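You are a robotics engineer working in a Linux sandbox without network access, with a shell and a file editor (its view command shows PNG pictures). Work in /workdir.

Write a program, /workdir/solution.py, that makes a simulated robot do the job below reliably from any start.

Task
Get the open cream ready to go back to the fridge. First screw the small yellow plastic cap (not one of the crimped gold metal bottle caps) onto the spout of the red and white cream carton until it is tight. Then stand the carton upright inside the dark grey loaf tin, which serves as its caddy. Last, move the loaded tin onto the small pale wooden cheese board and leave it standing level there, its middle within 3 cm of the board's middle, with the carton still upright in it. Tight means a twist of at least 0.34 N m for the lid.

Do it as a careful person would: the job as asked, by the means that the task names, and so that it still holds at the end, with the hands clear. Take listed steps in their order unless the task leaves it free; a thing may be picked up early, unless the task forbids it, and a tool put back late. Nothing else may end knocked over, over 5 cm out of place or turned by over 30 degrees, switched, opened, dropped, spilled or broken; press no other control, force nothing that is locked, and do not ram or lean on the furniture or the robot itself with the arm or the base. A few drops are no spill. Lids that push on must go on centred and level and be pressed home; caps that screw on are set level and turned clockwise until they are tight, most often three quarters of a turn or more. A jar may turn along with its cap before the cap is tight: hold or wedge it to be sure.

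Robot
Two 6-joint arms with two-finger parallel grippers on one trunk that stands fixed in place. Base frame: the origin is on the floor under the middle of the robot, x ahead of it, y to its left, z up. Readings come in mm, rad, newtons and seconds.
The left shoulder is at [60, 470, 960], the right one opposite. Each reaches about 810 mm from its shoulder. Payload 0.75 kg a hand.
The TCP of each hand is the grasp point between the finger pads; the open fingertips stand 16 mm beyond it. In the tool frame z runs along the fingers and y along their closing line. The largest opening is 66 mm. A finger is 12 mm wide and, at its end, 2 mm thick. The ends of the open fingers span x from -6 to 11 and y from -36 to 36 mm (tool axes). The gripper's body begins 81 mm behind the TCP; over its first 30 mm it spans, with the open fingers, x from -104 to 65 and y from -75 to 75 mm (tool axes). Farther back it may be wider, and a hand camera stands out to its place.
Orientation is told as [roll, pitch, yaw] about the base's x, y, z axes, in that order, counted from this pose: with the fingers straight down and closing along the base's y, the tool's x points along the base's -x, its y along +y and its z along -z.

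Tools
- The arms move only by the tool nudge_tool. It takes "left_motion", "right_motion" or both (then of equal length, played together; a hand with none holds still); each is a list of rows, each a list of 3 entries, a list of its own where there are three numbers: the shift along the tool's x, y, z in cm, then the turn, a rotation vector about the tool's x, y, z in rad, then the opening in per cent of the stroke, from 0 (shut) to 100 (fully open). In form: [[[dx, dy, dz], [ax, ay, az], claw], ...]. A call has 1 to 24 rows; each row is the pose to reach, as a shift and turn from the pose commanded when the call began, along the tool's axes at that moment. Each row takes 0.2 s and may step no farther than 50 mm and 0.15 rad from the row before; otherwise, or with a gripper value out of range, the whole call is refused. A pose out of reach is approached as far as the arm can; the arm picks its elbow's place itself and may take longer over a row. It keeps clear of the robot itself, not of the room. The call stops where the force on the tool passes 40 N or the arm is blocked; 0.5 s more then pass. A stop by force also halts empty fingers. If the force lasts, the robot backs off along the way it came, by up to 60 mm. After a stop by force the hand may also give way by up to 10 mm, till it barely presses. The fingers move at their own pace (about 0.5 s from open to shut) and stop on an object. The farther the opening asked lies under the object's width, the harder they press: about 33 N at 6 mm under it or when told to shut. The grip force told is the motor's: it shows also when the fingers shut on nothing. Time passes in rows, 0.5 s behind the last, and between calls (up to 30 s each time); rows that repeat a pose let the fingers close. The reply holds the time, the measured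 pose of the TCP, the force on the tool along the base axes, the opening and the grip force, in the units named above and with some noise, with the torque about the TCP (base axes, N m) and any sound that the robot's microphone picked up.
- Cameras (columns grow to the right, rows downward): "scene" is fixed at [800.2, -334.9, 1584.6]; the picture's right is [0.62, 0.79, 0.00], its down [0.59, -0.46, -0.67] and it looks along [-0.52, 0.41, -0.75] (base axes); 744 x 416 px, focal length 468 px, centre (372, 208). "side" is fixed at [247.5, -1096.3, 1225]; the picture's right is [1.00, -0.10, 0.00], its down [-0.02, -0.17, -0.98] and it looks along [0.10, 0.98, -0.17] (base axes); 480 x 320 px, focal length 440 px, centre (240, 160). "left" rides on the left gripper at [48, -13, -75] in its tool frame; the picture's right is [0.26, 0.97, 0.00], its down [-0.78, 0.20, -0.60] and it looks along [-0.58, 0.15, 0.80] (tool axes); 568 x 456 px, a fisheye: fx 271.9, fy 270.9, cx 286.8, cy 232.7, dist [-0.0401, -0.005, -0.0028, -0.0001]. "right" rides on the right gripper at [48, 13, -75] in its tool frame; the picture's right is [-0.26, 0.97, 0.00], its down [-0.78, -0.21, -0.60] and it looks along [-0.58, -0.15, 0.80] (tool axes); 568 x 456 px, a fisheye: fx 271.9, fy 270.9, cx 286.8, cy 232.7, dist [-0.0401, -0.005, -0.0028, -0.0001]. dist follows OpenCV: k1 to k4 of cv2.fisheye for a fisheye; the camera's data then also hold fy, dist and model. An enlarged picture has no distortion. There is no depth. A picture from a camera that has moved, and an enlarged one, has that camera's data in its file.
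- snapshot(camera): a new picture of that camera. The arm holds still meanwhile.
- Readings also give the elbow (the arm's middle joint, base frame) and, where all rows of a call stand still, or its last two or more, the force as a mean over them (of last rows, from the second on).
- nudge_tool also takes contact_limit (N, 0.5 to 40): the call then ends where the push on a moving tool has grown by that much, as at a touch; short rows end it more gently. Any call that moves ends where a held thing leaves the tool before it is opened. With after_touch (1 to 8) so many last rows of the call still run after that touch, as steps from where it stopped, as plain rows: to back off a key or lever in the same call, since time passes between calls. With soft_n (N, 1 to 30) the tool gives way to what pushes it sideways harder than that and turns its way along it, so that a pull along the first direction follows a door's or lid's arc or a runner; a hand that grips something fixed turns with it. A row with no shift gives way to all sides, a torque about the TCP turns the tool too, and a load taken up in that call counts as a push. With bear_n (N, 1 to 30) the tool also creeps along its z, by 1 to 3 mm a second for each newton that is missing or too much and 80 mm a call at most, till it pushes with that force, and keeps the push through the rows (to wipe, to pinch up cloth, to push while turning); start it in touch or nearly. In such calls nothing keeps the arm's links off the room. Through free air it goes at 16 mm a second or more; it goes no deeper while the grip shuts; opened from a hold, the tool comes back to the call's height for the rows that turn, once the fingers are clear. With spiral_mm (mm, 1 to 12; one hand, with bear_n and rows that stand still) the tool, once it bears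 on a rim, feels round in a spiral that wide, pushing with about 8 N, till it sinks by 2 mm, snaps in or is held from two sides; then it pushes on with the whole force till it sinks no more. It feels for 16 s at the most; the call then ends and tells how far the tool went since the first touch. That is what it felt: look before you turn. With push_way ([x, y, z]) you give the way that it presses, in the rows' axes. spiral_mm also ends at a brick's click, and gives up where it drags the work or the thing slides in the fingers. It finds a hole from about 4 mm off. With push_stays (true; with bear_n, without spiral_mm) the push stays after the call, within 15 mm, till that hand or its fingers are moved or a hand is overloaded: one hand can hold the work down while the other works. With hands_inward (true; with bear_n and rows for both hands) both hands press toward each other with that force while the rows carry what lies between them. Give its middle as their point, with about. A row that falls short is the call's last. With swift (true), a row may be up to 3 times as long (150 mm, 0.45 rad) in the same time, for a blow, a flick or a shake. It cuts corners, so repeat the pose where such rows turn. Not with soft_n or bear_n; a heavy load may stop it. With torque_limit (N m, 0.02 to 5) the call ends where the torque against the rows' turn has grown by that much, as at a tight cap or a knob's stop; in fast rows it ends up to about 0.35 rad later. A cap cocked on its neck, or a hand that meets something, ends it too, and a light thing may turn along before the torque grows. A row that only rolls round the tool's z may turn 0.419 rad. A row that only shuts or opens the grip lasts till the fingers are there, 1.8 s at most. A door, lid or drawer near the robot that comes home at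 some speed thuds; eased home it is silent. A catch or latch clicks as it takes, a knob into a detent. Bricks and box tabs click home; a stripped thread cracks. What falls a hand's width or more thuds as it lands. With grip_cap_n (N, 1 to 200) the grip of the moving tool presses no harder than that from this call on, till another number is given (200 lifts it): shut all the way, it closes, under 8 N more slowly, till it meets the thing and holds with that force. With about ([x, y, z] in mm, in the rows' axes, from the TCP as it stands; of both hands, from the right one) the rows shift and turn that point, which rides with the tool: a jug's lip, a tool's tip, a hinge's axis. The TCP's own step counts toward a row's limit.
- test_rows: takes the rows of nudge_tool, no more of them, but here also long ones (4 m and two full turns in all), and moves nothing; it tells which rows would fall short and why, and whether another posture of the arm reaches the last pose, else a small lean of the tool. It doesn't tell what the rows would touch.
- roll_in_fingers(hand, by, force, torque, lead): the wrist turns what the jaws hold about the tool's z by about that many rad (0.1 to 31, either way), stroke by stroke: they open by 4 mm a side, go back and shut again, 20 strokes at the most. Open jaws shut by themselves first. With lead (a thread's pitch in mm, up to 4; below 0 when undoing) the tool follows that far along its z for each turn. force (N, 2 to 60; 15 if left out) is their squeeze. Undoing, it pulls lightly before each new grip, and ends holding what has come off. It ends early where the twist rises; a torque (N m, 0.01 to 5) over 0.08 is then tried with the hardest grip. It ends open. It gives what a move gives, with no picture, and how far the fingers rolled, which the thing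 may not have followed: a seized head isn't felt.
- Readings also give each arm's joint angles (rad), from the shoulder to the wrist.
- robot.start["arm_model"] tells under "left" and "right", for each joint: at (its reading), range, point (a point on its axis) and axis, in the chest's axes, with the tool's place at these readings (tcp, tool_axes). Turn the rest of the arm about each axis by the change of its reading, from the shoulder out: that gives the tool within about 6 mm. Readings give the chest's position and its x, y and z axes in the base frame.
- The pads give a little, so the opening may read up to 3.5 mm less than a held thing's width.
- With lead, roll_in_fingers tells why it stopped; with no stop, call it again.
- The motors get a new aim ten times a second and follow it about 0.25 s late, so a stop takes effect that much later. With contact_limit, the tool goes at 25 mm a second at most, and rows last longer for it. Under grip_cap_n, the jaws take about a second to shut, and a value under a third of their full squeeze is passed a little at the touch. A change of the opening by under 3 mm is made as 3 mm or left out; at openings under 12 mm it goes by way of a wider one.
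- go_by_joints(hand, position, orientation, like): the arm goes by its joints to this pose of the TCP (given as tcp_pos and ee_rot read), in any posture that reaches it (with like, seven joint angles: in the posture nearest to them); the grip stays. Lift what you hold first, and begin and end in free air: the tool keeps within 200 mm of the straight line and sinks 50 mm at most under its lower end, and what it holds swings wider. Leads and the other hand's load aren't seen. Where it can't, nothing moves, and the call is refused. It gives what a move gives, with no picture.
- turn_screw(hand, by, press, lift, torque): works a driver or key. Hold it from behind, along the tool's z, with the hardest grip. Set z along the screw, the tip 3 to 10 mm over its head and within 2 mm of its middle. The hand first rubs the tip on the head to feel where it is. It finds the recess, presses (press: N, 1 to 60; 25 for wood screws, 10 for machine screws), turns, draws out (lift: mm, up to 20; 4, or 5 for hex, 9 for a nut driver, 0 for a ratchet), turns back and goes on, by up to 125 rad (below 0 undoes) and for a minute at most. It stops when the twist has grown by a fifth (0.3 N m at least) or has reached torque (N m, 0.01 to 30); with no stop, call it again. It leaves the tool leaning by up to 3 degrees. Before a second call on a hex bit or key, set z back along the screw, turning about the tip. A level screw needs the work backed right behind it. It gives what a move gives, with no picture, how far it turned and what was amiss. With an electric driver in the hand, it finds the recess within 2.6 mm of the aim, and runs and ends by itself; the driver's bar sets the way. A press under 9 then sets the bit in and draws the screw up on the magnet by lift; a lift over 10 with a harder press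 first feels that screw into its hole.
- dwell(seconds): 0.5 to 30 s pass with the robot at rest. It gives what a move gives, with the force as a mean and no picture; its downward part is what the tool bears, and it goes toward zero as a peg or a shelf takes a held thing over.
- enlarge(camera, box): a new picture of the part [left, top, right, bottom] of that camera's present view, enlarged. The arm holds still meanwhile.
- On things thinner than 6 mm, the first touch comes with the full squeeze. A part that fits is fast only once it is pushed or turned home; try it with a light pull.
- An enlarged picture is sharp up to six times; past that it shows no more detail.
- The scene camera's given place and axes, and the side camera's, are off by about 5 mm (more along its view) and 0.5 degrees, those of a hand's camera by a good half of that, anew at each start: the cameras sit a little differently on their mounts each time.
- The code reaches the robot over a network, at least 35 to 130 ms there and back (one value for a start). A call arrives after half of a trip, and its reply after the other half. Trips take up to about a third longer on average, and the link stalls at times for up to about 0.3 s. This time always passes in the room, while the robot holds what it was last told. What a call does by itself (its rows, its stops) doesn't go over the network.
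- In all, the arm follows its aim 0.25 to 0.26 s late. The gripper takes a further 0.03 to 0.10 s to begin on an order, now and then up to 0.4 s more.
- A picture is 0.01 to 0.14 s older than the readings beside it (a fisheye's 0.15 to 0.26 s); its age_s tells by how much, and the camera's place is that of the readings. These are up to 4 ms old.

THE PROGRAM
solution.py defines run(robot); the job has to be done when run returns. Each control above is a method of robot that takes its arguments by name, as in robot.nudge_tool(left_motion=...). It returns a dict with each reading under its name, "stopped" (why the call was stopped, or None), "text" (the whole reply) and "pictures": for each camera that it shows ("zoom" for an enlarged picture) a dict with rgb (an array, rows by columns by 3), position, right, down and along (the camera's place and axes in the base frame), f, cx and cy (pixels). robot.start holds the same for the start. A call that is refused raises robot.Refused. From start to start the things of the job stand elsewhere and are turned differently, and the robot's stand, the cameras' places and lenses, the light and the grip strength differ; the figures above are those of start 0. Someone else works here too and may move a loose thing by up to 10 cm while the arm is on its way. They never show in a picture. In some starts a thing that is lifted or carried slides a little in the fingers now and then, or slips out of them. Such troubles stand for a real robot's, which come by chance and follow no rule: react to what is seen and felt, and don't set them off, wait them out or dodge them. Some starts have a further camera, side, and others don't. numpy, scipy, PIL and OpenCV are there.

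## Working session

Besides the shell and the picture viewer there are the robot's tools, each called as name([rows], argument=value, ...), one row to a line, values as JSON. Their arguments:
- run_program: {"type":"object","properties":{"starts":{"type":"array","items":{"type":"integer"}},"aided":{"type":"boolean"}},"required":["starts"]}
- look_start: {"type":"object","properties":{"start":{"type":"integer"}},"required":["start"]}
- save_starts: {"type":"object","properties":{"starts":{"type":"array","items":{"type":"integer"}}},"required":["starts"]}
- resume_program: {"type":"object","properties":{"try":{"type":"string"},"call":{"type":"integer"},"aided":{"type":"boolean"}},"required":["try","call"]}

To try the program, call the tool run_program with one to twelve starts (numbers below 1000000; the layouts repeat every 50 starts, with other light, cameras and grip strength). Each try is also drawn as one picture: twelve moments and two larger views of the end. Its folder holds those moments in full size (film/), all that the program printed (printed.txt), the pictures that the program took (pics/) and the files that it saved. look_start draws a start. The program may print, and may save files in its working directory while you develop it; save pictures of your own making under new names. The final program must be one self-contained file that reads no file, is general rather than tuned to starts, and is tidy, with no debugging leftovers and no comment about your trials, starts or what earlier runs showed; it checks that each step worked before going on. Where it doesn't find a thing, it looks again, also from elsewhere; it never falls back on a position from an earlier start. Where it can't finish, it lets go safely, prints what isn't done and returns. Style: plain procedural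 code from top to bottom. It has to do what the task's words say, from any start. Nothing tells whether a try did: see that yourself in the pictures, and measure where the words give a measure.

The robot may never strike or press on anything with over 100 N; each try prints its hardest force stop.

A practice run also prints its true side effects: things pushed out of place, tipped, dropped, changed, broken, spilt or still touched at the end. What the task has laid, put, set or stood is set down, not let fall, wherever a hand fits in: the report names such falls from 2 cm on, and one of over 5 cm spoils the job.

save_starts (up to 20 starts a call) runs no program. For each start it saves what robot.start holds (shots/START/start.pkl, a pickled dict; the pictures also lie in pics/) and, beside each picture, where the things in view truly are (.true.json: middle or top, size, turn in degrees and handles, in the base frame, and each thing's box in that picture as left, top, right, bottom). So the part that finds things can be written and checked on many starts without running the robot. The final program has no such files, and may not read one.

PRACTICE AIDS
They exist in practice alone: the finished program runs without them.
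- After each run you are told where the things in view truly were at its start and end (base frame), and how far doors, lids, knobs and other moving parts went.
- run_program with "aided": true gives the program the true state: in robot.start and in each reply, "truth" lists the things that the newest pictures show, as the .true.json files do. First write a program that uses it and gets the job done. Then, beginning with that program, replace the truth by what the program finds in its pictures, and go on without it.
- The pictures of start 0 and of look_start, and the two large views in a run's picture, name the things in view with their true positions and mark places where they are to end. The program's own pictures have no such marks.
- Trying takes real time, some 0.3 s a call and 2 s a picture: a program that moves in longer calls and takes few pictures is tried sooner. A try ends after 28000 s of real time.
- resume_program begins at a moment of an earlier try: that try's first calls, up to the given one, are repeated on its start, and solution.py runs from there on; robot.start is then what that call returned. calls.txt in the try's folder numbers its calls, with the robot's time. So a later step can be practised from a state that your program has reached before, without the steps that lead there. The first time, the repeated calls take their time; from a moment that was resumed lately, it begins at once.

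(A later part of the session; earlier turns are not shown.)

```bash
cd /workdir; cat dev/p1_motion.py
```

```text
import cv2
import numpy as np
from scipy.linalg import block_diag
from scipy.spatial.transform import Rotation

# Lengths are in mm and angles in rad. A pose is a pair (position, rotation matrix) in the base frame.
UP = np.array([0.0, 0.0, 1.0])
DOWN = np.diag([-1.0, 1.0, -1.0])
ORIGIN = (np.zeros(3), np.eye(3))
TABLE = 860.0
TIP = 16.0
STROKE = 66.0
SHOULDER = {"left": np.array([60.0, 470.0, 960.0]), "right": np.array([60.0, -470.0, 960.0])}
JOINT_LOW = np.array([-3.0, -1.7, 0.42, -2.9, 0.15, -2.98])
JOINT_HIGH = np.array([3.0, 1.17, 3.0, 2.9, 2.15, 2.98])
JOINT_PLAY = np.array([4, 18, 7, 5, 5, 4]) * 1e-3
JOINT_STIFFNESS = np.array([43, 265, 227, 10.4, 37, 10.4]) * 1e3
JOINT_SAG = np.array([0, 9, 0, 0, 2, 0]) * 1e-3
WRIST = np.array([0, 0, 0, 1, 1, 0])

state = {}
arms = {}
things = {}
cameras = {}


class Trouble(Exception):
    """A step did not work out."""


# ---------------------------------------------------------------- geometry

def rot_z(angle):
    c, s = np.cos(angle), np.sin(angle)
    return np.array([[c, -s, 0], [s, c, 0], [0, 0, 1.0]])


def rot_y(angle):
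    c, s = np.cos(angle), np.sin(angle)
    return np.array([[c, 0, s], [0, 1.0, 0], [-s, 0, c]])


def rot_about(vector):
    return cv2.Rodrigues(np.asarray(vector, float))[0]


def rot_vector(R):
    return Rotation.from_matrix(R).as_rotvec()


def wrap(angle, period=2 * np.pi):
    return (angle + period / 2) % period - period / 2


def flat(vector):
    return float(np.hypot(vector[0], vector[1]))


def at_height(p, z):
    return np.array([p[0], p[1], z], float)


def compose(outer, inner):
    return outer[0] + outer[1] @ inner[0], outer[1] @ inner[1]


def relative(frame, pose):
    return frame[1].T @ (pose[0] - frame[0]), frame[1].T @ pose[1]


def placed(pose, points):
    return points @ pose[1].T + pose[0]


def shifted(pose, shift):
    return pose[0] + shift, pose[1]


def yaw_of(pose):
    return np.arctan2(pose[1][1, 0], pose[1][0, 0])


def bearing(hand, p):
    return np.arctan2(p[1] - SHOULDER[hand][1], p[0] - SHOULDER[hand][0])


def pointing(heading, lean=0.0, roll=0.0):
    """Fingers down, leaning toward a heading, then rolled about their own direction."""
    return rot_z(heading) @ rot_y(-lean) @ DOWN @ rot_z(roll)


def forward(hand, q):
    waist = rot_z(q[0])
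    forearm = waist @ rot_y(q[1] + q[2])
    R = forearm @ rot_z(q[3]) @ rot_y(q[4]) @ rot_z(q[5])
    return SHOULDER[hand] + waist @ rot_y(q[1]) @ [60, 0, 300] + 300 * forearm[:, 2] + 200 * R[:, 2], R


def inverse(hand, p, R):
    wrist = p - 200 * R[:, 2] - SHOULDER[hand]
    upper, crook = np.hypot(60, 300), np.arctan2(60, 300)
    bend = np.arccos(np.clip((wrist @ wrist - upper ** 2 - 300 ** 2) / (600 * upper), -1, 1))
    waist = np.arctan2(wrist[1], wrist[0])
    lift = np.arctan2(flat(wrist), wrist[2]) - np.arctan2(300 * np.sin(bend), upper + 300 * np.cos(bend))
    W = (rot_z(waist) @ rot_y(lift + bend)).T @ R
    return np.array([waist, lift - crook, bend + crook, np.arctan2(W[1, 2], W[0, 2]),
                     np.arccos(np.clip(W[2, 2], -1, 1)), np.arctan2(W[2, 1], -W[2, 0])])


def true_pose(hand, q, offsets=None):
    """The hand's real pose at joint readings q: the joints' zero points and the arm's foot are off."""
    offsets = arms[hand]["offsets"] if offsets is None else offsets
    p, R = forward(hand, q + offsets[:6])
    return p + offsets[6:], R


def joints_for(hand, p, R):
    """The joint readings at which the hand really has this pose."""
    offsets = arms[hand]["offsets"]
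    return inverse(hand, p - offsets[6:], R) - offsets[:6]


def slack(q):
    """How far the joints are from their limits and from a straight wrist."""
    return float(min(np.min(q - JOINT_LOW), np.min(JOINT_HIGH - q)))


# ---------------------------------------------------------------- readings

def reading(hand, name):
    return np.array(state["reply"][f"{hand}_{name}"], float)


def read_pose(hand):
    return reading(hand, "tcp_pos"), Rotation.from_euler("xyz", reading(hand, "ee_rot")).as_matrix() @ DOWN


def read_joints(hand):
    return inverse(hand, *read_pose(hand))


def hand_pose(hand):
    return true_pose(hand, read_joints(hand))


def opening(hand):
    return float(reading(hand, "opening"))


# ---------------------------------------------------------------- motion

def nudge(hand, rows, **options):
    """Play rows of (shift in mm, turn) with the hand's present grip order; tell why they stopped."""
    motion = [[[float(v) / 10 for v in shift], [float(v) for v in turn], arms[hand]["claw"]] for shift, turn in rows]
    state["reply"] = state["robot"].nudge_tool(**{f"{hand}_motion": motion}, **options)
    return state["reply"]["stopped"]


def resting_aim(hand, q, weight):
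    """The aim that holds the joints at q against the arm's own weight and a load's, in N."""
    return q - JOINT_SAG + weight * jacobian(hand, q)[2] / JOINT_STIFFNESS


def forget_aim(hand):
    """The commanded pose is no longer known: guess it from the reading."""
    arms[hand]["aim"] = resting_aim(hand, read_joints(hand), arms[hand]["weight"])
    arms[hand]["doubt"] = (3 * JOINT_PLAY) ** 2
    arms[hand]["way"] = np.zeros(6)


def grip(hand, width, **options):
    arms[hand]["claw"] = float(np.clip(100 * width / STROKE, 0, 100))
    nudge(hand, [(np.zeros(3), np.zeros(3))], **options)
    return opening(hand)


def leg(hand, start, end, pace, leeway):
    """Joint readings along a straight leg, turning whichever way the wrist allows; None if there is none.

    Joints that would pass their limits by less than the leeway stay at them."""
    (p0, R0), (p1, R1) = start, end
    quat = Rotation.from_matrix(R1 @ R0.T).as_quat()
    twist = wrap(2 * np.arctan2(quat[2], quat[3]))
    swing = rot_vector(rot_z(-twist) @ R1 @ R0.T)
    q0 = joints_for(hand, p0, R0)
    for turn in (twist, twist - 2 * np.pi * np.sign(twist)):
        rows = max(np.linalg.norm(p1 - p0) / pace, np.hypot(turn, np.linalg.norm(swing)) / min(0.125, pace / 200))
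        count = int(np.ceil(rows)) + 1
        speed = np.minimum(1.0, 0.5 * np.minimum(np.arange(count), np.arange(count)[::-1]) + 0.5)
        path = np.array([joints_for(hand, p0 + t * (p1 - p0), rot_z(t * turn) @ rot_about(t * swing) @ R0)
                         for t in np.cumsum(speed) / speed.sum()])
        if slack(path) > min(0.0, slack(q0) - 0.02) - leeway and np.abs(np.diff(np.vstack([q0, path]), axis=0)).max() < 0.9:
            return list(np.clip(path, np.minimum(JOINT_LOW, q0), np.maximum(JOINT_HIGH, q0)))
    return None


def plan(hand, start, poses, pace, leeway=0.0):
    path = []
    for end in poses:
        part = leg(hand, start, end, pace, leeway)
        if part is None:
            return None
        path += part
        start = end
    return path


def play(hand, aims, **options):
    """Command the joints through these aims, in as many calls as it takes."""
    arm = arms[hand]
    steps, last = [], arm["aim"]
    for q in aims:
        for count in range(1, 30):
            part = [last + (q - last) * k / count for k in range(count + 1)]
            poses = [forward(hand, a) for a in part]
            if all(np.linalg.norm(a[0] - b[0]) < 49 and np.linalg.norm(rot_vector(a[1].T @ b[1])) < 0.147
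                   for a, b in zip(poses, poses[1:])):
                break
        steps += part[1:]
        last = q
    while steps:
        p0, R0 = forward(hand, arm["aim"])
        count = 1
        while count < min(24, len(steps)) and np.linalg.norm(rot_vector(R0.T @ forward(hand, steps[count])[1])) < 2.8:
            count += 1
        part, steps = steps[:count], steps[count:]
        poses = [forward(hand, q) for q in part]
        stopped = nudge(hand, [(R0.T @ (p - p0), rot_vector(R0.T @ R)) for p, R in poses], **options)
        arm["aim"] = part[-1]
        p, R = read_pose(hand)
        if not stopped and (np.linalg.norm(p - poses[-1][0]) > 60 or np.linalg.norm(rot_vector(R.T @ poses[-1][1])) > 0.25):
            stopped = "the arm did not follow"
        if stopped:
            forget_aim(hand)
            return stopped
    return None


def move(hand, *poses, pace=35.0, width=None, weight=None, free=True, ease=True):
    """Go through real poses on straight legs, changing over to bear a new weight (N) on the way.

    Each joint's aim leads by its friction and is eased at the end. In free air, what is missed corrects later aims."""
    arm = arms[hand]
    path = plan(hand, hand_pose(hand), poses, pace) or plan(hand, hand_pose(hand), poses, pace, 0.15)
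    if path is None:
        raise Trouble(f"the {hand} hand cannot reach {np.round(poses[-1][0])}")
    if width is not None:
        arm["claw"] = float(np.clip(100 * width / STROKE, 0, 100))
    first = last = read_joints(hand)
    weights = np.linspace(arm["weight"], arm["weight"] if weight is None else weight, len(path) + 1)[1:]
    way, aims = arm["way"], []
    for q, borne in zip(path, weights):
        moving = np.abs(q - last) > 1e-3
        way, last = np.where(moving, np.sign(q - last), way), np.where(moving, q, last)
        aims.append(resting_aim(hand, q, borne) + way * JOINT_PLAY)
    arm["way"], arm["weight"] = 0 * way if ease else way, weights[-1]
    stopped = play(hand, aims + [aims[-1], aims[-1] + (arm["way"] - way) * JOINT_PLAY])
    if free and not stopped:
        noise = (0.6 * JOINT_PLAY) ** 2 * np.where(np.abs(path[-1] - first) > JOINT_PLAY, 0.2, 1.0)
        arm["doubt"] = arm["doubt"] + 0.002 ** 2
        gain = arm["doubt"] / (arm["doubt"] + noise)
        arm["aim"] = arm["aim"] + gain * (read_joints(hand) - path[-1])
        arm["doubt"] = arm["doubt"] * (1 - gain)
    return stopped


def twist(hand, angle, step=0.14, **options):
    """Roll the wrist alone; positive is clockwise for fingers that point down."""
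    count = int(np.ceil(abs(angle) / step))
    return play(hand, [arms[hand]["aim"] + np.eye(6)[5] * angle * min(k + 1, count) / count for k in range(count + 2)], **options)


def jacobian(hand, q):
    return np.column_stack([(forward(hand, q + 1e-4 * e)[0] - forward(hand, q)[0]) / 1e-4 for e in np.eye(6)])


def sink(hand, depth):
    """Lower the aim by the shoulder alone; what the hand cannot follow presses with about 1 N a millimetre."""
    arm, shoulder = arms[hand], np.eye(6)[1]
    start = arm["aim"] + (1 - arm["way"]) * JOINT_PLAY * shoulder
    arm["way"] = np.maximum(arm["way"], 2 * shoulder - 1)
    change, rows = shoulder * depth / flat(hand_pose(hand)[0] - SHOULDER[hand]), int(abs(depth) / 2) + 1
    return play(hand, [start + change * min(k + 1, rows) / rows for k in range(rows + 1)])


def wrist_aim(hand, shift):
    """The aim, without any lead for friction, at which the wrist alone shifts the TCP sideways by so much."""
    change = np.linalg.solve(jacobian(hand, read_joints(hand))[:2, 3:5], shift[:2])
    return arms[hand]["aim"] - arms[hand]["way"] * JOINT_PLAY * WRIST + np.pad(change, (3, 1))


def line_up(hand, shift):
    """Shift the TCP sideways by the wrist alone, always coming from the same side so that its friction repeats."""
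    p = hand_pose(hand)[0] + shift
    for _ in range(2):
        if flat(p - hand_pose(hand)[0]) > 0.8:
            goal = wrist_aim(hand, p - hand_pose(hand)[0])
            arms[hand]["way"] = np.where(WRIST, 1.0, arms[hand]["way"])
            play(hand, [goal + lead * JOINT_PLAY * WRIST for lead in (-2.2, -2.2, -2.2, -0.2, 0.4, 1.0, 1.0)])
            say('    line up', (hand_pose(hand)[0] - p) @ rot_z(bearing(hand, p)))


def feel_about(hand, shift, size):
    """Lead the wrist through a figure of eight, this many rad wide each way, around a place so far aside."""
    middle = wrist_aim(hand, shift)
    arms[hand]["way"] = np.where(WRIST, 0.0, arms[hand]["way"])
    play(hand, [middle + size * np.pad([np.sin(t), 0.35 * np.sin(2 * t)], (3, 1)) for t in np.linspace(0, 2 * np.pi, 13)] + [middle])
```

```bash
cd /workdir; cat dev/p5_plan.py
```

```text
# ---------------------------------------------------------------- room for the hands

OTHER = {"left": "right", "right": "left"}
MIRROR = {"left": 1.0, "right": -1.0}


def distance_to(points, name, pose):
    local = (points - pose[0]) @ pose[1]
    nearest = np.inf
    for box in np.array(BOXES[name], float):
        beyond = np.abs(local - box.mean(1)) - (box[:, 1] - box[:, 0]) / 2
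        nearest = min(nearest, np.min(np.linalg.norm(np.maximum(beyond, 0), axis=1) + np.minimum(beyond.max(1), 0)))
    return nearest


def obstacles(hand, *left_out):
    """The poses of all that this hand must keep clear of."""
    poses = {name: thing["pose"] for name, thing in things.items() if thing["pose"] and name not in arms[hand]["held"]}
    poses["hand"] = hand_pose(OTHER[hand])
    return without(poses, *left_out)


def without(poses, *names):
    return {name: pose for name, pose in poses.items() if name not in names}


def room(points, poses):
    return min([distance_to(points, name, pose) for name, pose in poses.items()] + [200.0])


def grasp_room(tool, width, name, poses):
    """The least gap around a hand at a grasp; the fingers may touch the thing that they take."""
    body = placed(tool, HAND_BODY)
    return min(room(body, poses), room(placed(tool, finger_points(width)), without(poses, name)), body[:, 2].min() - TABLE)


def ease_of(hand, *tools):
    """How far the arm is from its limits, and from being stretched, at the worst of these poses.

    Stretched, it reads its own friction as a large force and stops."""
    joints = np.array([joints_for(hand, *tool) for tool in tools])
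    return min(slack(joints), 0.45 * (joints[:, 2].min() - 0.68))


def tool_for(pose, held):
    """The hand's pose that puts a thing, held at this pose in the hand, at a pose in the room."""
    return compose(pose, relative(held, ORIGIN))


def backed_off(tool, distance):
    return shifted(tool, -distance * tool[1][:, 2])


def route(hand, goal, width=0.0, margin=12.0):
    """Poses that lead to a goal and keep the hand and its load clear of all known things; None if there are none."""
    start, poses = hand_pose(hand), obstacles(hand)
    points = np.vstack([HAND_BODY, finger_points(max(opening(hand), width)),
                        *(placed(held, thing_points(name)) for name, held in arms[hand]["held"].items())])
    least = min(margin, room(placed(start, points), poses) - 2, room(placed(goal, points), poses) - 2)
    floor = min(TABLE + margin, placed(start, points)[:, 2].min() - 2, placed(goal, points)[:, 2].min() - 2)

    def over(pose, z, back):
        inward = rot_z(bearing(hand, pose[0]))[:, 0]
        return at_height(pose[0], max(z, pose[0][2])) - back * inward, pose[1]

    def upright(pose):
        return pose[0], rot_about(np.cross(pose[1][:, 2], -UP) * 0.8) @ pose[1]

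    ways = [[goal]]
    middle, across = (start[0] + goal[0]) / 2, np.cross(UP, goal[0] - start[0]) / (flat(goal[0] - start[0]) + 1e-9)
    for aside in (40, -40, 80, -80):
        if (middle + aside * across)[0] > min(start[0][0], goal[0][0]):
            ways += [[(middle + aside * across, R), goal] for R in (start[1], goal[1])]
    for z in np.minimum(max(start[0][2], goal[0][2]) + np.array([0, 18, 40, 70, 100, 140, 190]), 1110):
        for back in (0,) if arms[hand]["load"] else (0, 60, 130):
            a, b = over(start, z, back), over(goal, z, back)
            ways += [[b, goal], [a, goal], [a, b, goal]]
            if arms[hand]["load"] is None and z > 1000:
                ways += [[a, upright(a), upright(b), b, goal]]
    options, bent = [], min(1.1, joints_for(hand, *start)[2], joints_for(hand, *goal)[2]) - 0.08
    for way in ways:
        path = plan(hand, start, way, 25.0, 0.15 * (len(way) == 1 and slack(joints_for(hand, *goal)) < 0))
        if path is not None:
            swept = np.vstack([placed(true_pose(hand, q), points) for q in path])
            if swept[:, 2].min() >= floor and room(swept, poses) >= least:
                options.append((min(q[2] for q in path), way))
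                if options[-1][0] > bent:
                    break
    return best_of(options)[1]


def go(hand, *poses, **options):
    """Make a short move; after a stop try once more, as the joints' friction alone may read as too much force."""
    stopped = move(hand, *poses, **options) and move(hand, poses[-1], **options)
    if stopped:
        raise Trouble(f"the {hand} hand was stopped: {stopped}")


def travel(hand, goal, width=None, pace=35.0):
    """Go to a pose around all known things, with whatever the hand holds."""
    for slower in (1.0, 0.6, 0.4):
        way = route(hand, goal, width or 0.0)
        if way is None:
            raise Trouble(f"the {hand} hand has no free way to {np.round(goal[0])}")
        stopped = move(hand, *way, width=width, pace=slower * pace)
        check_hold(hand)
        if not stopped:
            return
    raise Trouble(f"the {hand} hand was stopped: {stopped}")


# ---------------------------------------------------------------- grasps

CAP_WIDTH, TIN_WIDTH = 42.0, 34.0
OVER_RIM = TIN_HEIGHT + 16


def cap_grasp(pose, heading, lean=0.0):
    R = pointing(heading, lean)
    return pose[0] + (1.0 + 4 * np.cos(lean) + 7 * np.sin(lean)) * UP - R @ [0.5, 0, 12], R


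def carton_grasp(pose, heading, lean, roll):
    R = pointing(heading, lean, roll)
    return pose[0] + 90 * UP - R @ [2, 0, 6], R


def hold_grasp(pose, heading):
    """From the side, camera on top, shallow enough to leave the spout to the other hand."""
    return pose[0] + 90 * UP - 18 * rot_z(heading)[:, 0], pointing(heading, 1.2, np.pi)


def tin_grasp(pose, hand, side, along, lean):
    """Astride a long wall, sloping with it and leaning along it, with the camera on the inner side."""
    R = pose[1] @ rot_about([-TIN_SLOPE * side, 0, 0]) @ pointing(0.0, lean, np.pi * (side * MIRROR[hand] < 0))
    return placed(pose, np.array([along, side * 50.5, TIN_HEIGHT - 33])) - R @ [3, 0, TIP], R


def best_of(options):
    """Of pairs (merit, choice), the one with the greatest merit. A merit of 1 means ample margins, 0 none."""
    return max(options, key=lambda option: option[0], default=(-1.0, None))


def best_cap_grasp(pose, poses, lean=0.0):
    options = []
    for turn in np.radians(np.arange(-165, 166, 15) if lean == 0 else np.arange(-90, 91, 15)):
        tool = cap_grasp(pose, bearing("left", pose[0]) + turn, lean)
        merit = min(ease_of("left", tool, backed_off(tool, 50)) / 0.15, 1.5)
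        if merit > 0:
            merit = min(merit, grasp_room(tool, CAP_WIDTH, "cap", poses) / 14)
        options.append((merit - 0.05 * abs(turn), tool))
    return best_of(options)


def hold_merit(pose, heading, poses):
    """How well the right hand can hold a carton that stands here while the left hand works above its spout."""
    tool = hold_grasp(pose, heading)
    merit = min(ease_of("right", tool, backed_off(tool, 90), shifted(tool, 90 * UP)) / 0.17,
                ease_of("left", (pose[0] + (SPOUT_TOP + 35) * UP, pointing(bearing("left", pose[0])))) / 0.17, 1.5)
    if merit > 0:
        merit = min(merit, *(grasp_room(backed_off(tool, back), STROKE, "carton", poses) / 16 for back in (0, 45, 90)))
    return merit


def hold_heading(pose):
    return 0.5 + wrap(yaw_of(pose) - 0.5, np.pi / 2)


def cap_merit(pose, heading, poses):
    """How well the cap can be picked up while the carton is held here."""
    if "cap" not in poses:
        return 1.5
    return best_cap_grasp(poses["cap"], {**poses, "carton": pose, "hand": hold_grasp(pose, heading)})[0]


def work_spots(poses):
    """Places and turns at which the carton could be held, the best first."""
    front = min(poses["tin"][0][0] - 10, things["carton"]["pose"][0][0])
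    corners, spots = thing_points("carton")[::3], []
    for x in front + np.arange(0, 100, 14):
        for y in np.arange(20, 230, 14):
            for heading in np.radians([15, 25, 35, 42, 48]):
                pose = (np.array([x, y, TABLE]), rot_z(heading))
                merit = room(placed(pose, corners), poses) / 22
                if merit > 0.4:
                    spots.append((min(merit, hold_merit(pose, heading, poses)), pose))
    return sorted((spot for spot in spots if spot[0] > 0.4), key=lambda spot: -spot[0])


def best_work_spot(poses):
    best = (-1.0, None)
    for merit, pose in work_spots(poses):
        if merit <= best[0] or best[0] > 1.0:
            break
        if "cap" not in poses or flat(pose[0] - poses["cap"][0]) > 70:
            best = best_of([best, (min(merit, cap_merit(pose, yaw_of(pose), poses)), pose)])
    return best


def best_carton_move(pose, target, poses):
    """A grasp from above with which the left hand can take the carton to a target, and the target turned to suit."""
    options = []
    for quarter in range(4):
        for lean in (0.0, 0.25, 0.5, 0.7):
            for roll in (0.0, np.pi):
                tool = carton_grasp(pose, yaw_of(pose) + quarter * np.pi / 2, lean, roll)
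                merit = min(ease_of("left", tool, backed_off(tool, 70), shifted(tool, 45 * UP)) / 0.2,
                            grasp_room(tool, STROKE, "carton", poses) / 14, 1.3)
                for turn in np.arange(4) * np.pi / 2 if merit > 0 else ():
                    goal = (target[0], target[1] @ rot_z(turn))
                    end = compose(goal, relative(pose, tool))
                    swing = abs(joints_for("left", *end)[5] - joints_for("left", *tool)[5])
                    options.append((min(merit, ease_of("left", end, backed_off(end, 70)) / 0.2,
                                        grasp_room(end, STROKE, "carton", without(poses, "carton")) / 14)
                                    - 0.2 * lean - 0.05 * swing - 0.02 * roll, (tool, goal)))
    return best_of(options)


def best_cap_move(poses, spot):
    """A grasp with which the left hand can move the cap, and a place for it that is well away from the carton's spot."""
    pose = things["cap"]["pose"]
    merit, tool = best_of((merit - 0.5 * lean, tool) for lean in (0.0, 0.3, 0.55)
                          for merit, tool in [best_cap_grasp(pose, poses, lean)])
    options = []
    for x in max(spot[0][0], 370) + np.array([0, 35, 70]):
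        for y in spot[0][1] + np.array([130, 160, 190, 220]):
            p = np.array([x, y, TABLE])
            goal = (p, rot_z(bearing("left", p) - bearing("left", pose[0])) @ pose[1])
            end = compose(goal, relative(pose, tool))
            options.append((min(merit, ease_of("left", end) / 0.15, grasp_room(end, CAP_WIDTH, "cap", without(poses, "cap")) / 20,
                                cap_merit(spot, yaw_of(spot), {**poses, "cap": goal})) - 0.0005 * flat(p - pose[0]), (tool, goal)))
    return best_of(options)


def best_tin_move(pose, target, poses):
    """A hand and its grasp on a long wall, as near the load's middle as there is room, to take the tin to a target."""
    balance, options = 0.4 * relative(pose, poses["carton"])[0][0] * inside(poses["carton"][0], "tin"), []
    for hand in ("right", "left"):
        side = 1.0 if pose[1][:, 1] @ (SHOULDER[hand] - pose[0] - [400, 0, 0]) > 0 else -1.0
        for along in np.arange(-60, 61, 10):
            for lean in np.linspace(-0.6, 0.6, 9):
                tool = tin_grasp(pose, hand, side, along, lean)
                goal = (target[0], rot_z(wrap(yaw_of(target) - yaw_of(pose), np.pi)) @ pose[1])
                end = compose(goal, relative(pose, tool))
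                merit = min(ease_of(hand, tool, backed_off(tool, 90), shifted(end, 20 * UP), backed_off(end, 70)) / 0.2, 1.2)
                if merit > 0 and abs(joints_for(hand, *end)[5] - joints_for(hand, *tool)[5]) < 3:
                    merit = min(merit, *(grasp_room(backed_off(tool, back), TIN_WIDTH, "tin", poses) / 10 for back in (0, 30, 60)))
                    options.append((merit - 0.01 * abs(along - balance) - 0.2 * abs(lean), (hand, tool, goal)))
    return best_of(options)


def on_board():
    return shifted(things["board"]["pose"], BOARD_HEIGHT * UP)


def best_place_in_tin(tin, held, poses):
    """Where in the tin the right hand can stand the carton: toward the end that leaves the best grasp on the tin."""
    options = []
    for along in (55, -55):
        p = placed(tin, np.array([along, 0.0, TIN_FLOOR]))
        onward = best_tin_move(tin, on_board(), {**standing(), "carton": (p, tin[1])})[0]
        for turn in np.radians(np.arange(0, 360, 7.5)):
            goal = (p, tin[1] @ rot_z(turn))
            tool = tool_for(goal, held)
            merit = min(ease_of("right", tool, backed_off(tool, 70), shifted(tool, 95 * UP)) / 0.17, 1.2)
            if merit > 0:
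                merit = min(merit, *(grasp_room(backed_off(tool, back), STROKE, "carton", poses) / 12 for back in (0, 35, 70)))
                options.append((min(merit - 0.3 * abs(np.sin(2 * turn)), onward + 0.2) + 0.1 * merit, goal))
    options.sort(key=lambda option: -option[0])
    return next((option for option in options if route("right", shifted(tool_for(option[1], held), OVER_RIM * UP))), (-1.0, None))
```

```bash
cd /workdir; cat dev/p6_handle.py
```

```text
# ---------------------------------------------------------------- finding things


def look(camera, *wanted):
    """Take a picture with a hand's camera or a fixed one; return the wanted things that it does not show."""
    view = hand_view(camera) if camera in arms else room_view(camera)
    if camera in arms:
        if arms[camera]["load"]:
            measure_load(view)
        for hand in arms:
            hide_load(view, hand)
    seen = see(view, wanted, [name for name in things if name not in wanted])
    return [name for name in wanted if name not in seen]


def park(hand):
    goal = (np.array([175.0, 290 * MIRROR[hand], 1070.0]), pointing(-0.75 * MIRROR[hand], 0.1))
    if np.linalg.norm(hand_pose(hand)[0] - goal[0]) > 30:
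        travel(hand, goal, width=STROKE, pace=45)


def look_over(hand, place, *wanted):
    """Look at the table from above, from one of several places."""
    x, y, heading, lean = ((380, 130, -1.2, 0.0), (330, 130, -0.6, 0.1), (420, 280, -0.3, 0.2), (430, 40, -1.0, 0.5))[place]
    travel(hand, (np.array([x, y * MIRROR[hand], 1080.0]), pointing(heading * MIRROR[hand], lean)), width=STROKE, pace=45)
    return look(hand, *wanted)


def find(*names, first=None):
    """Look for things with one camera after another as they stand, then with each free hand from several places."""
    free = [hand for hand in ("left", "right") if arms[hand]["load"] is None]
    for camera in dict.fromkeys([first or "scene", "scene", *free]):
        names = names and look(camera, *names)
    for hand in free if "cap" in names or "carton" in names else free[::-1]:
        if names:
            if OTHER[hand] in free:
                park(OTHER[hand])
            for place in range(4):
                names = names and look_over(hand, place, *names)
            park(hand)
            names = names and look("scene", *names)
    if names:
        raise Trouble(f"the {names[0]} was not found")


def watch_board():
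    """See whether the board is still where it was; under the tin it may no longer show."""
    if not board_covered():
        return find("board")
    for camera in ("scene", *(hand for hand in arms if arms[hand]["load"] is None)):
        if not look(camera, "board"):
            return


def survey():
    """Find all four things, and learn from them how far each hand is from where it is read."""
    for camera in cameras:
        unknown = [name for name in ("tin", "board", "carton", "cap") if things[name]["pose"] is None]
        see(room_view(camera), unknown if camera == "scene" else [], list(standing()))
    for hand in ("right", "left"):
        park(OTHER[hand])
        for place in range(4):
            look_over(hand, place, *[name for name in things if things[name]["pose"] is None])
            if np.trace(state["covariance"][np.ix_(arms[hand]["slots"][3:6], arms[hand]["slots"][3:6])]) < np.radians(2.4) ** 2:
                break
    find(*[name for name in things if things[name]["pose"] is None])


# ---------------------------------------------------------------- taking, carrying and setting down

WIDTH = {"cap": CAP_WIDTH, "carton": STROKE, "tin": TIN_WIDTH}
STAGES = {"cap": (50, 16), "carton": (80, 45), "tin": (80, 48)}
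WEIGHT = {"cap": 0.0, "carton": 2.5, "tin": 3.5}
SQUEEZE = {"cap": 200, "carton": 15, "tin": 200}
HELD_OPENING = {"cap": (21.0, 30.0), "carton": (48.0, 61.0), "tin": (1.0, 14.0)}
SYMMETRY = {"cap": 1e-9, "carton": np.pi / 2, "tin": np.pi, "board": np.pi}


def chosen(option, what):
    merit, choice = option
    if merit < 0.1:
        raise Trouble(f"there is no room to {what}")
    return choice


def stayed(name, before):
    """Tell whether a thing is still about where it was, and keep counting its turn from the same side."""
    p, turn = things[name]["pose"][0], wrap(yaw_of(things[name]["pose"]) - yaw_of(before), SYMMETRY[name])
    things[name]["pose"] = (p, rot_z(turn) @ before[1])
    return flat(p - before[0]) < 14 and abs(turn) < 0.15


def check_hold(hand):
    name = arms[hand]["load"]
    if name and not HELD_OPENING[name][0] < opening(hand) < HELD_OPENING[name][1]:
        arms[hand].update(load=None, held={}, weight=0.0)
        raise Trouble(f"the {name} is not in the {hand} hand")


def close_on(hand, name, tool):
    """Grip a thing, which centres it between the fingers; a carton in the tin rides along."""
    miss = relative(hand_pose(hand), tool)[0] * [1, 0, 1]
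    names = [name] + ["carton"] * (name == "tin" and inside(things["carton"]["pose"][0], "tin"))
    arms[hand].update(load=name, held={other: shifted(relative(tool, things[other]["pose"]), miss) for other in names})
    say('close on', name, 'miss', relative(hand_pose(hand), tool)[0])
    grip(hand, 0, grip_cap_n=SQUEEZE[name])
    show(hand, 'gripped'); tell(name)
    check_hold(hand)


def take(hand, name, tool):
    """Come up to a grasp in stages, measuring the thing anew at each, and grip it. False if it has been moved."""
    planned = things[name]["pose"]
    grasp = relative(planned, tool)
    far, near = STAGES[name]
    for distance in (far, near):
        if distance == far:
            travel(hand, backed_off(tool, far), width=WIDTH[name])
        else:
            go(hand, backed_off(tool, near), pace=15)
        if all([look(camera, name) for camera in ["scene"] * (name == "tin") + [hand]]):
            go(hand, backed_off(tool, far + 30), pace=15)
            find(name, first=hand)
            return False
        if not stayed(name, planned):
            return False
        tool = compose(things[name]["pose"], grasp)
    go(hand, backed_off(tool, 0.85 * near), tool, pace=8)
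    if name == "cap":
        sink(hand, hand_pose(hand)[0][2] - tool[0][2] + 3.5)
    close_on(hand, name, tool)
    return True


def let_go(hand):
    """Open the fingers, note where the load stands and draw back."""
    arm, q, gripped = arms[hand], read_joints(hand), arms[hand]["load"]
    grip(hand, WIDTH[gripped])
    show(hand, 'let go'); tell(*arm['held'])
    for name in list(arm["held"]):
        held = arm["held"].pop(name)
        p, R = compose(true_pose(hand, q), held)
        things[name]["pose"] = (at_height(p, level_at(name, p)), rot_z(yaw_of((p, R))))
        link = link_of(lambda change: compose(true_pose(hand, q, arm["offsets"] + change), held), 9)
        tie(state["covariance"], name, arm, link, 4.0, 0.05)
    arm["load"] = None
    go(hand, backed_off(hand_pose(hand), STAGES[gripped][0]), pace=15)


def lift(hand):
    go(hand, shifted(hand_pose(hand), 16 * UP), pace=8, weight=sum(WEIGHT[name] for name in arms[hand]["held"]))
    show(hand, 'lifted'); tell(*arms[hand]['held'])
    check_hold(hand)
    measure_load(hand_view(hand))


def tool_at(hand, goal):
    """The hand's pose that puts its load at a goal."""
    return tool_for(goal, arms[hand]["held"][arms[hand]["load"]])


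def carry(hand, goal, clearance=16.0):
    travel(hand, shifted(tool_at(hand, goal), clearance * UP), pace=20)
    show(hand, f'over {tool_at(hand, goal)[0] + clearance * UP}'); tell()


def set_down(hand, goal):
    """Lower the load from above a goal till it stands, and let go."""
    tool = tool_at(hand, goal)
    go(hand, (at_height(tool[0], hand_pose(hand)[0][2] - 2), tool[1]), shifted(tool, 12 * UP), pace=12, ease=False)
    show(hand, 'low'); tell(*arms[hand]['held'])
    go(hand, shifted(tool, -3 * UP), pace=3, weight=0.0, free=False)
    show(hand, f'down {tool[0]} goal {goal[0]}'); tell(*arms[hand]['held'])
    check_hold(hand)
    let_go(hand)


def put(hand, goal):
    lift(hand)
    carry(hand, goal)
    set_down(hand, goal)


def move_carton(target):
    tool, goal = chosen(best_carton_move(things["carton"]["pose"], target, obstacles("left")), "take the carton from above")
    if take("left", "carton", tool):
        put("left", goal)


def shift_tin(target):
    hand, tool, goal = chosen(best_tin_move(things["tin"]["pose"], target, standing()), "take the tin")
    park(OTHER[hand])
    if take(hand, "tin", tool):
        put(hand, goal)
        park(hand)
        find("tin")


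def make_room():
    """Move one thing, so that one hand can hold the carton while the other picks up the cap and screws it on."""
    poses = without(standing(), "carton")
    merit, spot = best_work_spot(poses)
    spots = work_spots(without(poses, "cap"))
    say('spot', merit, spot and spot[0], len(spots))
    if merit > 0.62:
        move_carton(spot)
    elif not spots or spots[0][0] < 0.75:
        tin = poses["tin"]
        shift_tin((np.array([tin[0][0], min(tin[0][1] - 40, -130), TABLE]), rot_z(np.pi / 2)))
    else:
        merit, choice = best_cap_move(standing(), spots[0][1])
        if merit < 0.3:
            move_carton(max(spots, key=lambda spot: flat(spot[1][0] - poses["cap"][0]))[1])
        elif take("left", "cap", choice[0]):
            put("left", choice[1])


def hold_carton():
    """Take the carton from the side with the right hand, after making room for that if need be."""
    carton, poses = things["carton"]["pose"], without(standing(), "carton")
    heading = hold_heading(carton)
    merit = min(hold_merit(carton, heading, poses), cap_merit(carton, heading, poses))
    say('as it is', merit)
    if merit < 0.45:
        park("right")
        make_room()
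    else:
        park("left")
        if take("right", "carton", hold_grasp(carton, heading)) and measure_load(hand_view("right")) < IN_HAND["carton"]:
            raise Trouble("the carton does not sit in the hand as it should")
```

```bash
cd /workdir; cat dev/p7_job.py; cat dev/dbg.py
```

```text
# ---------------------------------------------------------------- screwing the cap on

FIRST_ROLL, LAST_ROLL = -2.85, 2.8
SEATED, HOME = -2.2, -5.3
TIGHTENING = 0.42


def cap_from_spout(height):
    """Where the cap's lower edge is from the middle of the spout's rim, as the holding hand's camera sees both.

    It is looked for near this height, and the offset along the line of sight is left out. None if no cap shows."""
    view = hand_view("right")
    if measure_load(view) < IN_HAND["carton"]:
        raise Trouble("the carton does not sit in the hand as it should")
    p, R = pose_of("carton")
    spout = p + SPOUT_TOP * R[:, 2]
    sight = spout - eye_pose(view)[0]
    axes = rot_z(np.arctan2(sight[1], sight[0]))

    def place(x):
        return [relative(eye_pose(view), (spout + height * UP + axes @ (x[:3] * [0.5, 3.0, 3.5]),
                                          rot_about(axes[:, :2] @ (x[3:] * [0.07, 0.04])) @ R))]

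    x, _, [score] = fit_outlines(view, [cap_side_outline], place, 5)
    say('cap from spout', 3 * x[1], height + 3.5 * x[2], 'along', 0.5 * x[0], 'tilt', float(np.degrees(0.07 * x[3])), 'q', score, 'axis', axes[:2, 1]); tell('cap', 'carton')
    state['dbg'] = None and (view, place(x), score)
    return height * UP + axes @ (x[:3] * [0.0, 3.0, 3.5]) if score > 0.2 else None


def cap_height():
    offset = cap_from_spout(-3.0)
    return np.inf if offset is None else offset[2]


def screwing_pose(spout, roll):
    return pointing(bearing("left", spout), 0.0, roll + arms["left"]["offsets"][5])


def find_spout():
    """Measure the held cap and the spout in one picture of the left hand."""
    view = hand_view("left")
    if measure_load(view) < IN_HAND["cap"]:
        raise Trouble("the cap does not sit in the hand as it should")
    hide_load(view, "left")
    result = measure(view, ["carton"], {"carton": things["carton"]["pose"]})
    if result["score"]["carton"] < STILL_THERE["carton"]:
        raise Trouble("the spout is not where it was")
    accept(result)
    return things["carton"]["pose"][0] + SPOUT_TOP * UP


def set_cap_on():
    """Set the cap level on the spout, feel about with it till it drops over the rim, and bear on it lightly.

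    The left hand's camera gives the aim; the right hand's corrects it and tells the cap's height."""
    spout = things["carton"]["pose"][0] + SPOUT_TOP * UP
    R = screwing_pose(spout, FIRST_ROLL)
    travel("left", (spout + 45 * UP - 22 * R[:, 0], R))
    spout = find_spout()
    on_rim = spout - R @ arms["left"]["held"]["cap"][0]
    say('held cap', arms["left"]["held"]["cap"][0]); tell('cap', 'carton')
    go("left", (on_rim + 20 * UP, R), (on_rim + 7 * UP, R), pace=8)
    line_up("left", spout - pose_of("cap")[0])
    offset = cap_from_spout(pose_of("cap")[0][2] - spout[2])
    if offset is None:
        offset = pose_of("cap")[0] - spout
    line_up("left", -offset)
    show('left', f'hover {on_rim}'); tell('cap', 'carton')
    sink("left", offset[2] + 4)
    for size in np.linspace(0.026, 0.05, 5):
        offset = cap_from_spout(-1.5)
        show('left', f'sunk'); tell('cap', 'carton')
        if offset is None or offset[2] < SEATED:
            break
        feel_about("left", -offset, size)
        sink("left", 1)
    sink("left", 6)
    check_hold("left")


def twist_felt():
    return float(-reading("left", "moment") @ read_pose("left")[1][:, 2])


def turn_cap(idle):
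    """Turn the cap clockwise in ever smaller steps; tell whether it got tight before the wrist's end."""
    while twist_felt() < idle + TIGHTENING:
        if read_joints("left")[5] > LAST_ROLL:
            return False
        if twist("left", float(np.clip((idle + TIGHTENING + 0.05 - twist_felt()) / 1.5, 0.05, 0.28))):
            raise Trouble("the left hand was stopped while turning the cap")
        check_hold("left")
        say('   turn', np.degrees(read_joints('left')[5]), twist_felt(), hand_pose('left')[0], hand_pose('right')[0])
    return True


def leave_cap_on():
    """Let go of the cap on the spout; from now on it is part of the carton."""
    grip("left", CAP_WIDTH)
    arms["left"].update(load=None, held={})
    things["cap"]["pose"], things["carton"]["outline"], state["cap"] = None, closed_carton_outline, "loose"
    go("left", shifted(hand_pose("left"), 45 * UP), pace=12)


def screw_on():
    """Seat the held cap and turn it; where it rides on the rim or jams high up, turn it back and aim anew."""
    for _ in range(4):
        set_cap_on()
        twist("left", 0.8)
        if cap_height() < SEATED:
            tight = turn_cap(min(twist_felt(), 0.12))
            if not tight or cap_height() < HOME:
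                leave_cap_on()
                state["cap"] = "tight" if tight else "loose"
                return
        twist("left", FIRST_ROLL - 0.1 - read_joints("left")[5])
        go("left", shifted(hand_pose("left"), 25 * UP), pace=8)
        check_hold("left")
    raise Trouble("the cap does not take the thread")


def turn_further():
    """Grip the cap where it sits on the spout and go on turning; one that is not on the thread is lifted off."""
    height = cap_height()
    if height == np.inf:
        things["carton"]["outline"], state["cap"] = open_carton_outline, "off"
        raise Trouble("the cap is not on the spout")
    R = screwing_pose(things["carton"]["pose"][0], -1.5)
    for distance in (50, 18):
        travel("left", (things["carton"]["pose"][0] + (SPOUT_TOP + height + 16 + distance) * UP - R[:, 0], R), width=CAP_WIDTH)
        result = measure(hand_view("left"), ["carton"], {"carton": things["carton"]["pose"]})
        if result["score"]["carton"] > STILL_THERE["carton"]:
            accept(result)
    things["cap"]["pose"] = (things["carton"]["pose"][0] + (SPOUT_TOP + height) * UP, np.eye(3))
    tool = (things["cap"]["pose"][0] + 16 * UP - R[:, 0], R)
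    go("left", shifted(tool, 15 * UP), tool, pace=6)
    line_up("left", tool[0] - hand_pose("left")[0])
    sink("left", hand_pose("left")[0][2] - tool[0][2])
    close_on("left", "cap", tool)
    if height > SEATED:
        things["cap"]["pose"], things["carton"]["outline"], state["cap"] = state["cap's place"], open_carton_outline, "off"
        go("left", shifted(hand_pose("left"), 25 * UP), pace=8)
        return
    sink("left", 4)
    tight = turn_cap(0.08) and cap_height() < HOME
    leave_cap_on()
    state["cap"] = "tight" if tight else "loose"


def close_carton():
    """Take the next step toward a tight cap."""
    if state["cap"] == "off" and things["cap"]["pose"] is None and arms["left"]["load"] is None:
        find("cap")
    elif arms["right"]["load"] is None:
        hold_carton()
    elif arms["left"]["load"]:
        screw_on()
    elif state["cap"] == "loose":
        turn_further()
    else:
        state["cap's place"] = things["cap"]["pose"]
        take("left", "cap", chosen(best_cap_grasp(things["cap"]["pose"], obstacles("left")), "pick up the cap"))


# ---------------------------------------------------------------- the tin and the board

def carton_in_tin():
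    return arms["right"]["load"] != "carton" and inside(things["carton"]["pose"][0], "tin")


def tin_on_board():
    return "tin" in standing() and flat(things["tin"]["pose"][0] - things["board"]["pose"][0]) < 20


def load_tin():
    """Take the next step toward standing the carton in the tin."""
    if arms["right"]["load"] is None:
        return hold_carton()
    park("left")
    lift("right")
    for _ in range(4):
        tin = things["tin"]["pose"]
        goal = chosen(best_place_in_tin(tin, arms["right"]["held"]["carton"], obstacles("right")), "stand the carton in the tin")
        carry("right", goal, OVER_RIM)
        find("tin", first="right")
        if stayed("tin", tin):
            set_down("right", compose(things["tin"]["pose"], relative(tin, goal)))
            return find("carton", "tin", first="right")
    raise Trouble("the tin was never where it had been seen")


def serve_tin():
    """Take the loaded tin by its wall and carry it onto the board in short steps, watching the board and the hold.

    A wider opening tells that the tin has slid till its thick rim caught, where it hangs with its far side dipped:
    then it is set down for a new grip, or carried higher if it is over the board already."""
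    hand, tool, _ = chosen(best_tin_move(things["tin"]["pose"], on_board(), standing()), "take the tin")
    say('tin grasp', hand, relative(things['tin']['pose'], tool)[0], np.degrees(joints_for(hand, *tool)))
    park(OTHER[hand])
    if not take(hand, "tin", tool):
        return
    gripped = arms[hand]["held"]
    lift(hand)
    step, hanging = 0.0, False
    for _ in range(20):
        if opening(hand) > 6.2 and not hanging:
            arms[hand]["held"] = {name: shifted(pose, -16 * gripped["tin"][1][:, 2]) for name, pose in gripped.items()}
            step, hanging = 0.0, True
            say('hangs from rim', pose_of('tin')[0]); tell('tin')
        watch_board()
        board, (p, R) = things["board"]["pose"], pose_of("tin")
        below = (at_height(p, TABLE), rot_z(yaw_of((p, R))))
        rest, turn = board[0] - below[0], wrap(yaw_of(board) - yaw_of(below), np.pi)
        if hanging and distance_to(placed(below, thing_points("tin")), "board", board) > 3:
            set_down(hand, below)
            return find("tin", "carton", first=hand)
        if step and max(flat(rest), 80 * abs(turn)) < 6:
            return set_down(hand, (board[0] + BOARD_HEIGHT * UP, rot_z(turn) @ below[1]))
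        share = min(1.0, step / max(flat(rest), 150 * abs(turn), 1.0))
        carry(hand, (below[0] + share * rest + BOARD_HEIGHT * UP, rot_z(share * turn) @ below[1]), 42.0 if hanging else 22.0)
        if opening(hand) < 6.2 and not hanging:
            measure_load(hand_view(hand))
        step = 35.0
    raise Trouble("the tin did not get over the board")


# ---------------------------------------------------------------- the job

def clear_hand(hand):
    """Set down what the hand holds where it was taken, and draw it back."""
    name = arms[hand]["load"]
    if name == "cap" and np.linalg.norm(pose_of("cap")[0] - pose_of("carton")[0] - SPOUT_TOP * UP) < 14:
        leave_cap_on()
    elif name and np.linalg.norm(pose_of(name)[0] - things[name]["pose"][0]) < 10:
        let_go(hand)
    elif name:
        put(hand, things[name]["pose"])
    elif hand_pose(hand)[0][2] < 1040:
        grip(hand, max(opening(hand), TIN_WIDTH))
        move(hand, backed_off(hand_pose(hand), 60), pace=15)
    park(hand)


def clear_hands():
    for hand in arms:
        clear_hand(hand)


def give_up(hand):
    """Leave nothing in the hand; if its load cannot be put back, lower it where it is till it rests."""
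    try:
        clear_hand(hand)
    except (Trouble, state["robot"].Refused):
        up = read_pose(hand)[1][2]
        if arms[hand]["load"]:
            p = pose_of(arms[hand]["load"])[0]
            drop = p[2] - level_at(arms[hand]["load"], p) + 8
            nudge(hand, [(-up * drop * k / 20, np.zeros(3)) for k in range(1, 21)], contact_limit=20)
            grip(hand, WIDTH[arms[hand]["load"]])
            arms[hand].update(load=None, held={})
        nudge(hand, [(np.array([0, 0, -15.0 * k]), np.zeros(3)) for k in range(1, 6)])


def look_around():
    watch_board()
    find("tin", "carton", *["cap"] * (state["cap"] == "off"))


def undone():
    steps = {"the cap is not screwed on tight": state["cap"] == "tight",
             "the carton does not stand in the tin": all(things[name]["pose"] for name in ("carton", "tin")) and carton_in_tin(),
             "the tin does not stand on the board": all(things[name]["pose"] for name in ("tin", "board")) and tin_on_board()}
    return [step for step, done in steps.items() if not done]


def next_step():
    """Do what the state of things calls for; True once the job is seen to be done."""
    if state["cap"] != "tight":
        close_carton()
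    elif not carton_in_tin():
        load_tin()
    elif not tin_on_board():
        serve_tin()
    else:
        clear_hands()
        look_around()
        return not undone()
    return False


def run(robot):
    set_up(robot)
    work(robot, [survey])


def work(robot, chores):
    troubles = 0
    for _ in range(70):
        try:
            if chores:
                chores[0]()
                chores.pop(0)
            elif next_step():
                return print("done")
        except (Trouble, robot.Refused) as trouble:
            print("trouble:", trouble); say('TROUBLE', trouble); tell()
            chores, troubles = [clear_hands, look_around], troubles + 1
            if troubles > 8:
                break
    for hand in arms:
        give_up(hand)
    print("not done:", "; ".join(undone()) or "the result could not be checked")


# ---- development aids
import pickle, time, copy, traceback, sys
np.set_printoptions(precision=1, suppress=True, linewidth=200)
import os
REAL = {}
LOG = []
TXT = []
NAMES = {'cap': 'lid', 'carton': 'light cream carton', 'tin': 'loaf tin', 'board': 'cheese board'}
def say(*a):
    TXT.append(f"[{state['reply'].get('time_s', 0):.0f} #{getattr(state.get('robot'), 'n', 0)}] " + ' '.join(f'{x:.2f}' if isinstance(x, (float, np.floating)) else str(x) for x in a))
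def show(h, tag=''):
    r = state['reply']
    say(tag, h[0], 'p', hand_pose(h)[0], 'F', reading(h, 'force'), 'M', r[h + '_moment'], 'o', opening(h), 'g', r[h + '_grasp_force'], 'q5', float(np.degrees(read_joints(h)[5])), 
        [l[:130] for l in r['text'].split('\n') if not l.startswith(('left', 'right', 'chest', 'time_s', 'stops so'))] or '')
def truth_of(r, name):
    c = [t for t in r.get('truth', []) if t['name'] == NAMES[name] and 'centre' in t and t['centre'][0] < 760]
    return c[0] if c else None
def tell(*names):
    r = state['robot'].last
    x = [f"{n} {[int(v) for v in t['centre']]} y{t['yaw']:.0f} t{t['tilt']}" for n in names or NAMES for t in [truth_of(r, n)] if t]
    if x: say('   TRUE', *x)
def from_truth():
    for n in NAMES:
        t = truth_of(state['robot'].last, n)
        if t: put(n, (np.array([*t['centre'][:2], t['foot_top_z'][0]]), rot_z(np.radians(t['yaw']))), 5)
def snap():
    return copy.deepcopy(dict(arms=arms, cameras=cameras, things={n: dict(t, outline=t['outline'].__name__) for n, t in things.items()},
                              state={k: v for k, v in state.items() if k not in ('robot', 'reply')}))
def unsnap(s):
    s = copy.deepcopy(s); arms.update(s['arms']); cameras.clear(); cameras.update(s['cameras']); state.update(s['state'])
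    things.update({n: dict(t, outline=globals()[t['outline']]) for n, t in s['things'].items()})
class Spy:
    def __init__(s, robot):
        s.r = robot; s.start = s.last = robot.start; s.Refused = robot.Refused; s.n = 0; s.keep('start', {}, robot.start, snap())
    def keep(s, name, kw, r, before):
        r = dict(r); r['pictures'] = {c: dict(p, rgb=cv2.imencode('.jpg', p['rgb'], [cv2.IMWRITE_JPEG_QUALITY, 97, cv2.IMWRITE_JPEG_SAMPLING_FACTOR, cv2.IMWRITE_JPEG_SAMPLING_FACTOR_444])[1]) for c, p in r.get('pictures', {}).items()}
        LOG.append(dict(n=s.n, name=name, kw=kw, r=r, snap=before))
    def __getattr__(s, name):
        def call(**kw):
            before = snap(); t0 = os.times().elapsed; r = getattr(s.r, name)(**kw); REAL[name] = REAL.get(name, 0) + os.times().elapsed - t0; s.n += 1; s.last = r; s.keep(name, kw, r, before)
            if r.get('stopped'): say('STOPPED', str(r['stopped'])[:150])
            return r
        return call
_accept = accept
def accept(res):
    _accept(res); r = getattr(state['robot'], 'last', {})
    def one(n):
        t = truth_of(r, n); p = things[n]['pose']
        return f"{n} {p[0][:2]} {np.degrees(yaw_of(p)):.0f} q{res['score'][n]:.2f}" + (f" e{p[0][:2] - t['centre'][:2]}" if t else '')
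    say('  seen', getattr(state['robot'], 'n', 0) and LOG[-1]['kw'].get('camera'), *[one(n) for n in res['score']])
_measure_load = measure_load
def measure_load(view):
    arm = view['owner']; a = arm['held'][arm['load']]; s = _measure_load(view); b = arm['held'][arm['load']]
    say('  load', arm['load'], s, 'moved', b[0] - a[0], np.degrees(rot_vector(b[1] @ a[1].T)), 'tilt', np.degrees((hand_pose(view['hand'])[1] @ b[1])[:2, 2])); return s
_run = globals().get('run')
def run(robot):
    try: _run(Spy(robot))
    except Exception: TXT.append(traceback.format_exc()); print(traceback.format_exc()[-400:])
    finally:
        say('REAL', {k: int(v) for k, v in REAL.items()}, 'cpu', time.process_time())
        pickle.dump(LOG, open('log.pkl', 'wb')); open('trace.txt', 'w').write('\n'.join(TXT) + '\n')
def restore(robot, name, n):
    "the program's state just after call n"
    L = pickle.load(open(f'/workdir/runs/{name}/log.pkl', 'rb'))
    unsnap(([e for e in L if e['n'] > n][:1] or L[-1:])[0]['snap'])
    for h in arms: arms[h]['claw'] = [x for x in L if x['n'] <= n][-1]['snap']['arms'][h]['claw']
    state.update(robot=robot, reply=robot.start if 'left_opening' in robot.start else [x['r'] for x in L if x['n'] <= n and 'left_opening' in x['r']][-1]); robot.n = n
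def zoom(robot, cam, P, half=70):
    pic = robot.start['pictures'].get(cam)
    if pic is None: return
    v = make_view(dict(pic, rgb=np.zeros((4, 4, 3), np.uint8))); v['owner'] = {'offsets': np.zeros(6)}; u, w = project(v, P)
    W, H = (744, 416) if cam == 'scene' else (480, 320); b = half * H / W
    u = np.clip(u, half, W - half); w = np.clip(w, b, H - b)
    robot.enlarge(camera=cam, box=[int(u - half), int(w - b), int(u + half), int(w + b)])
```

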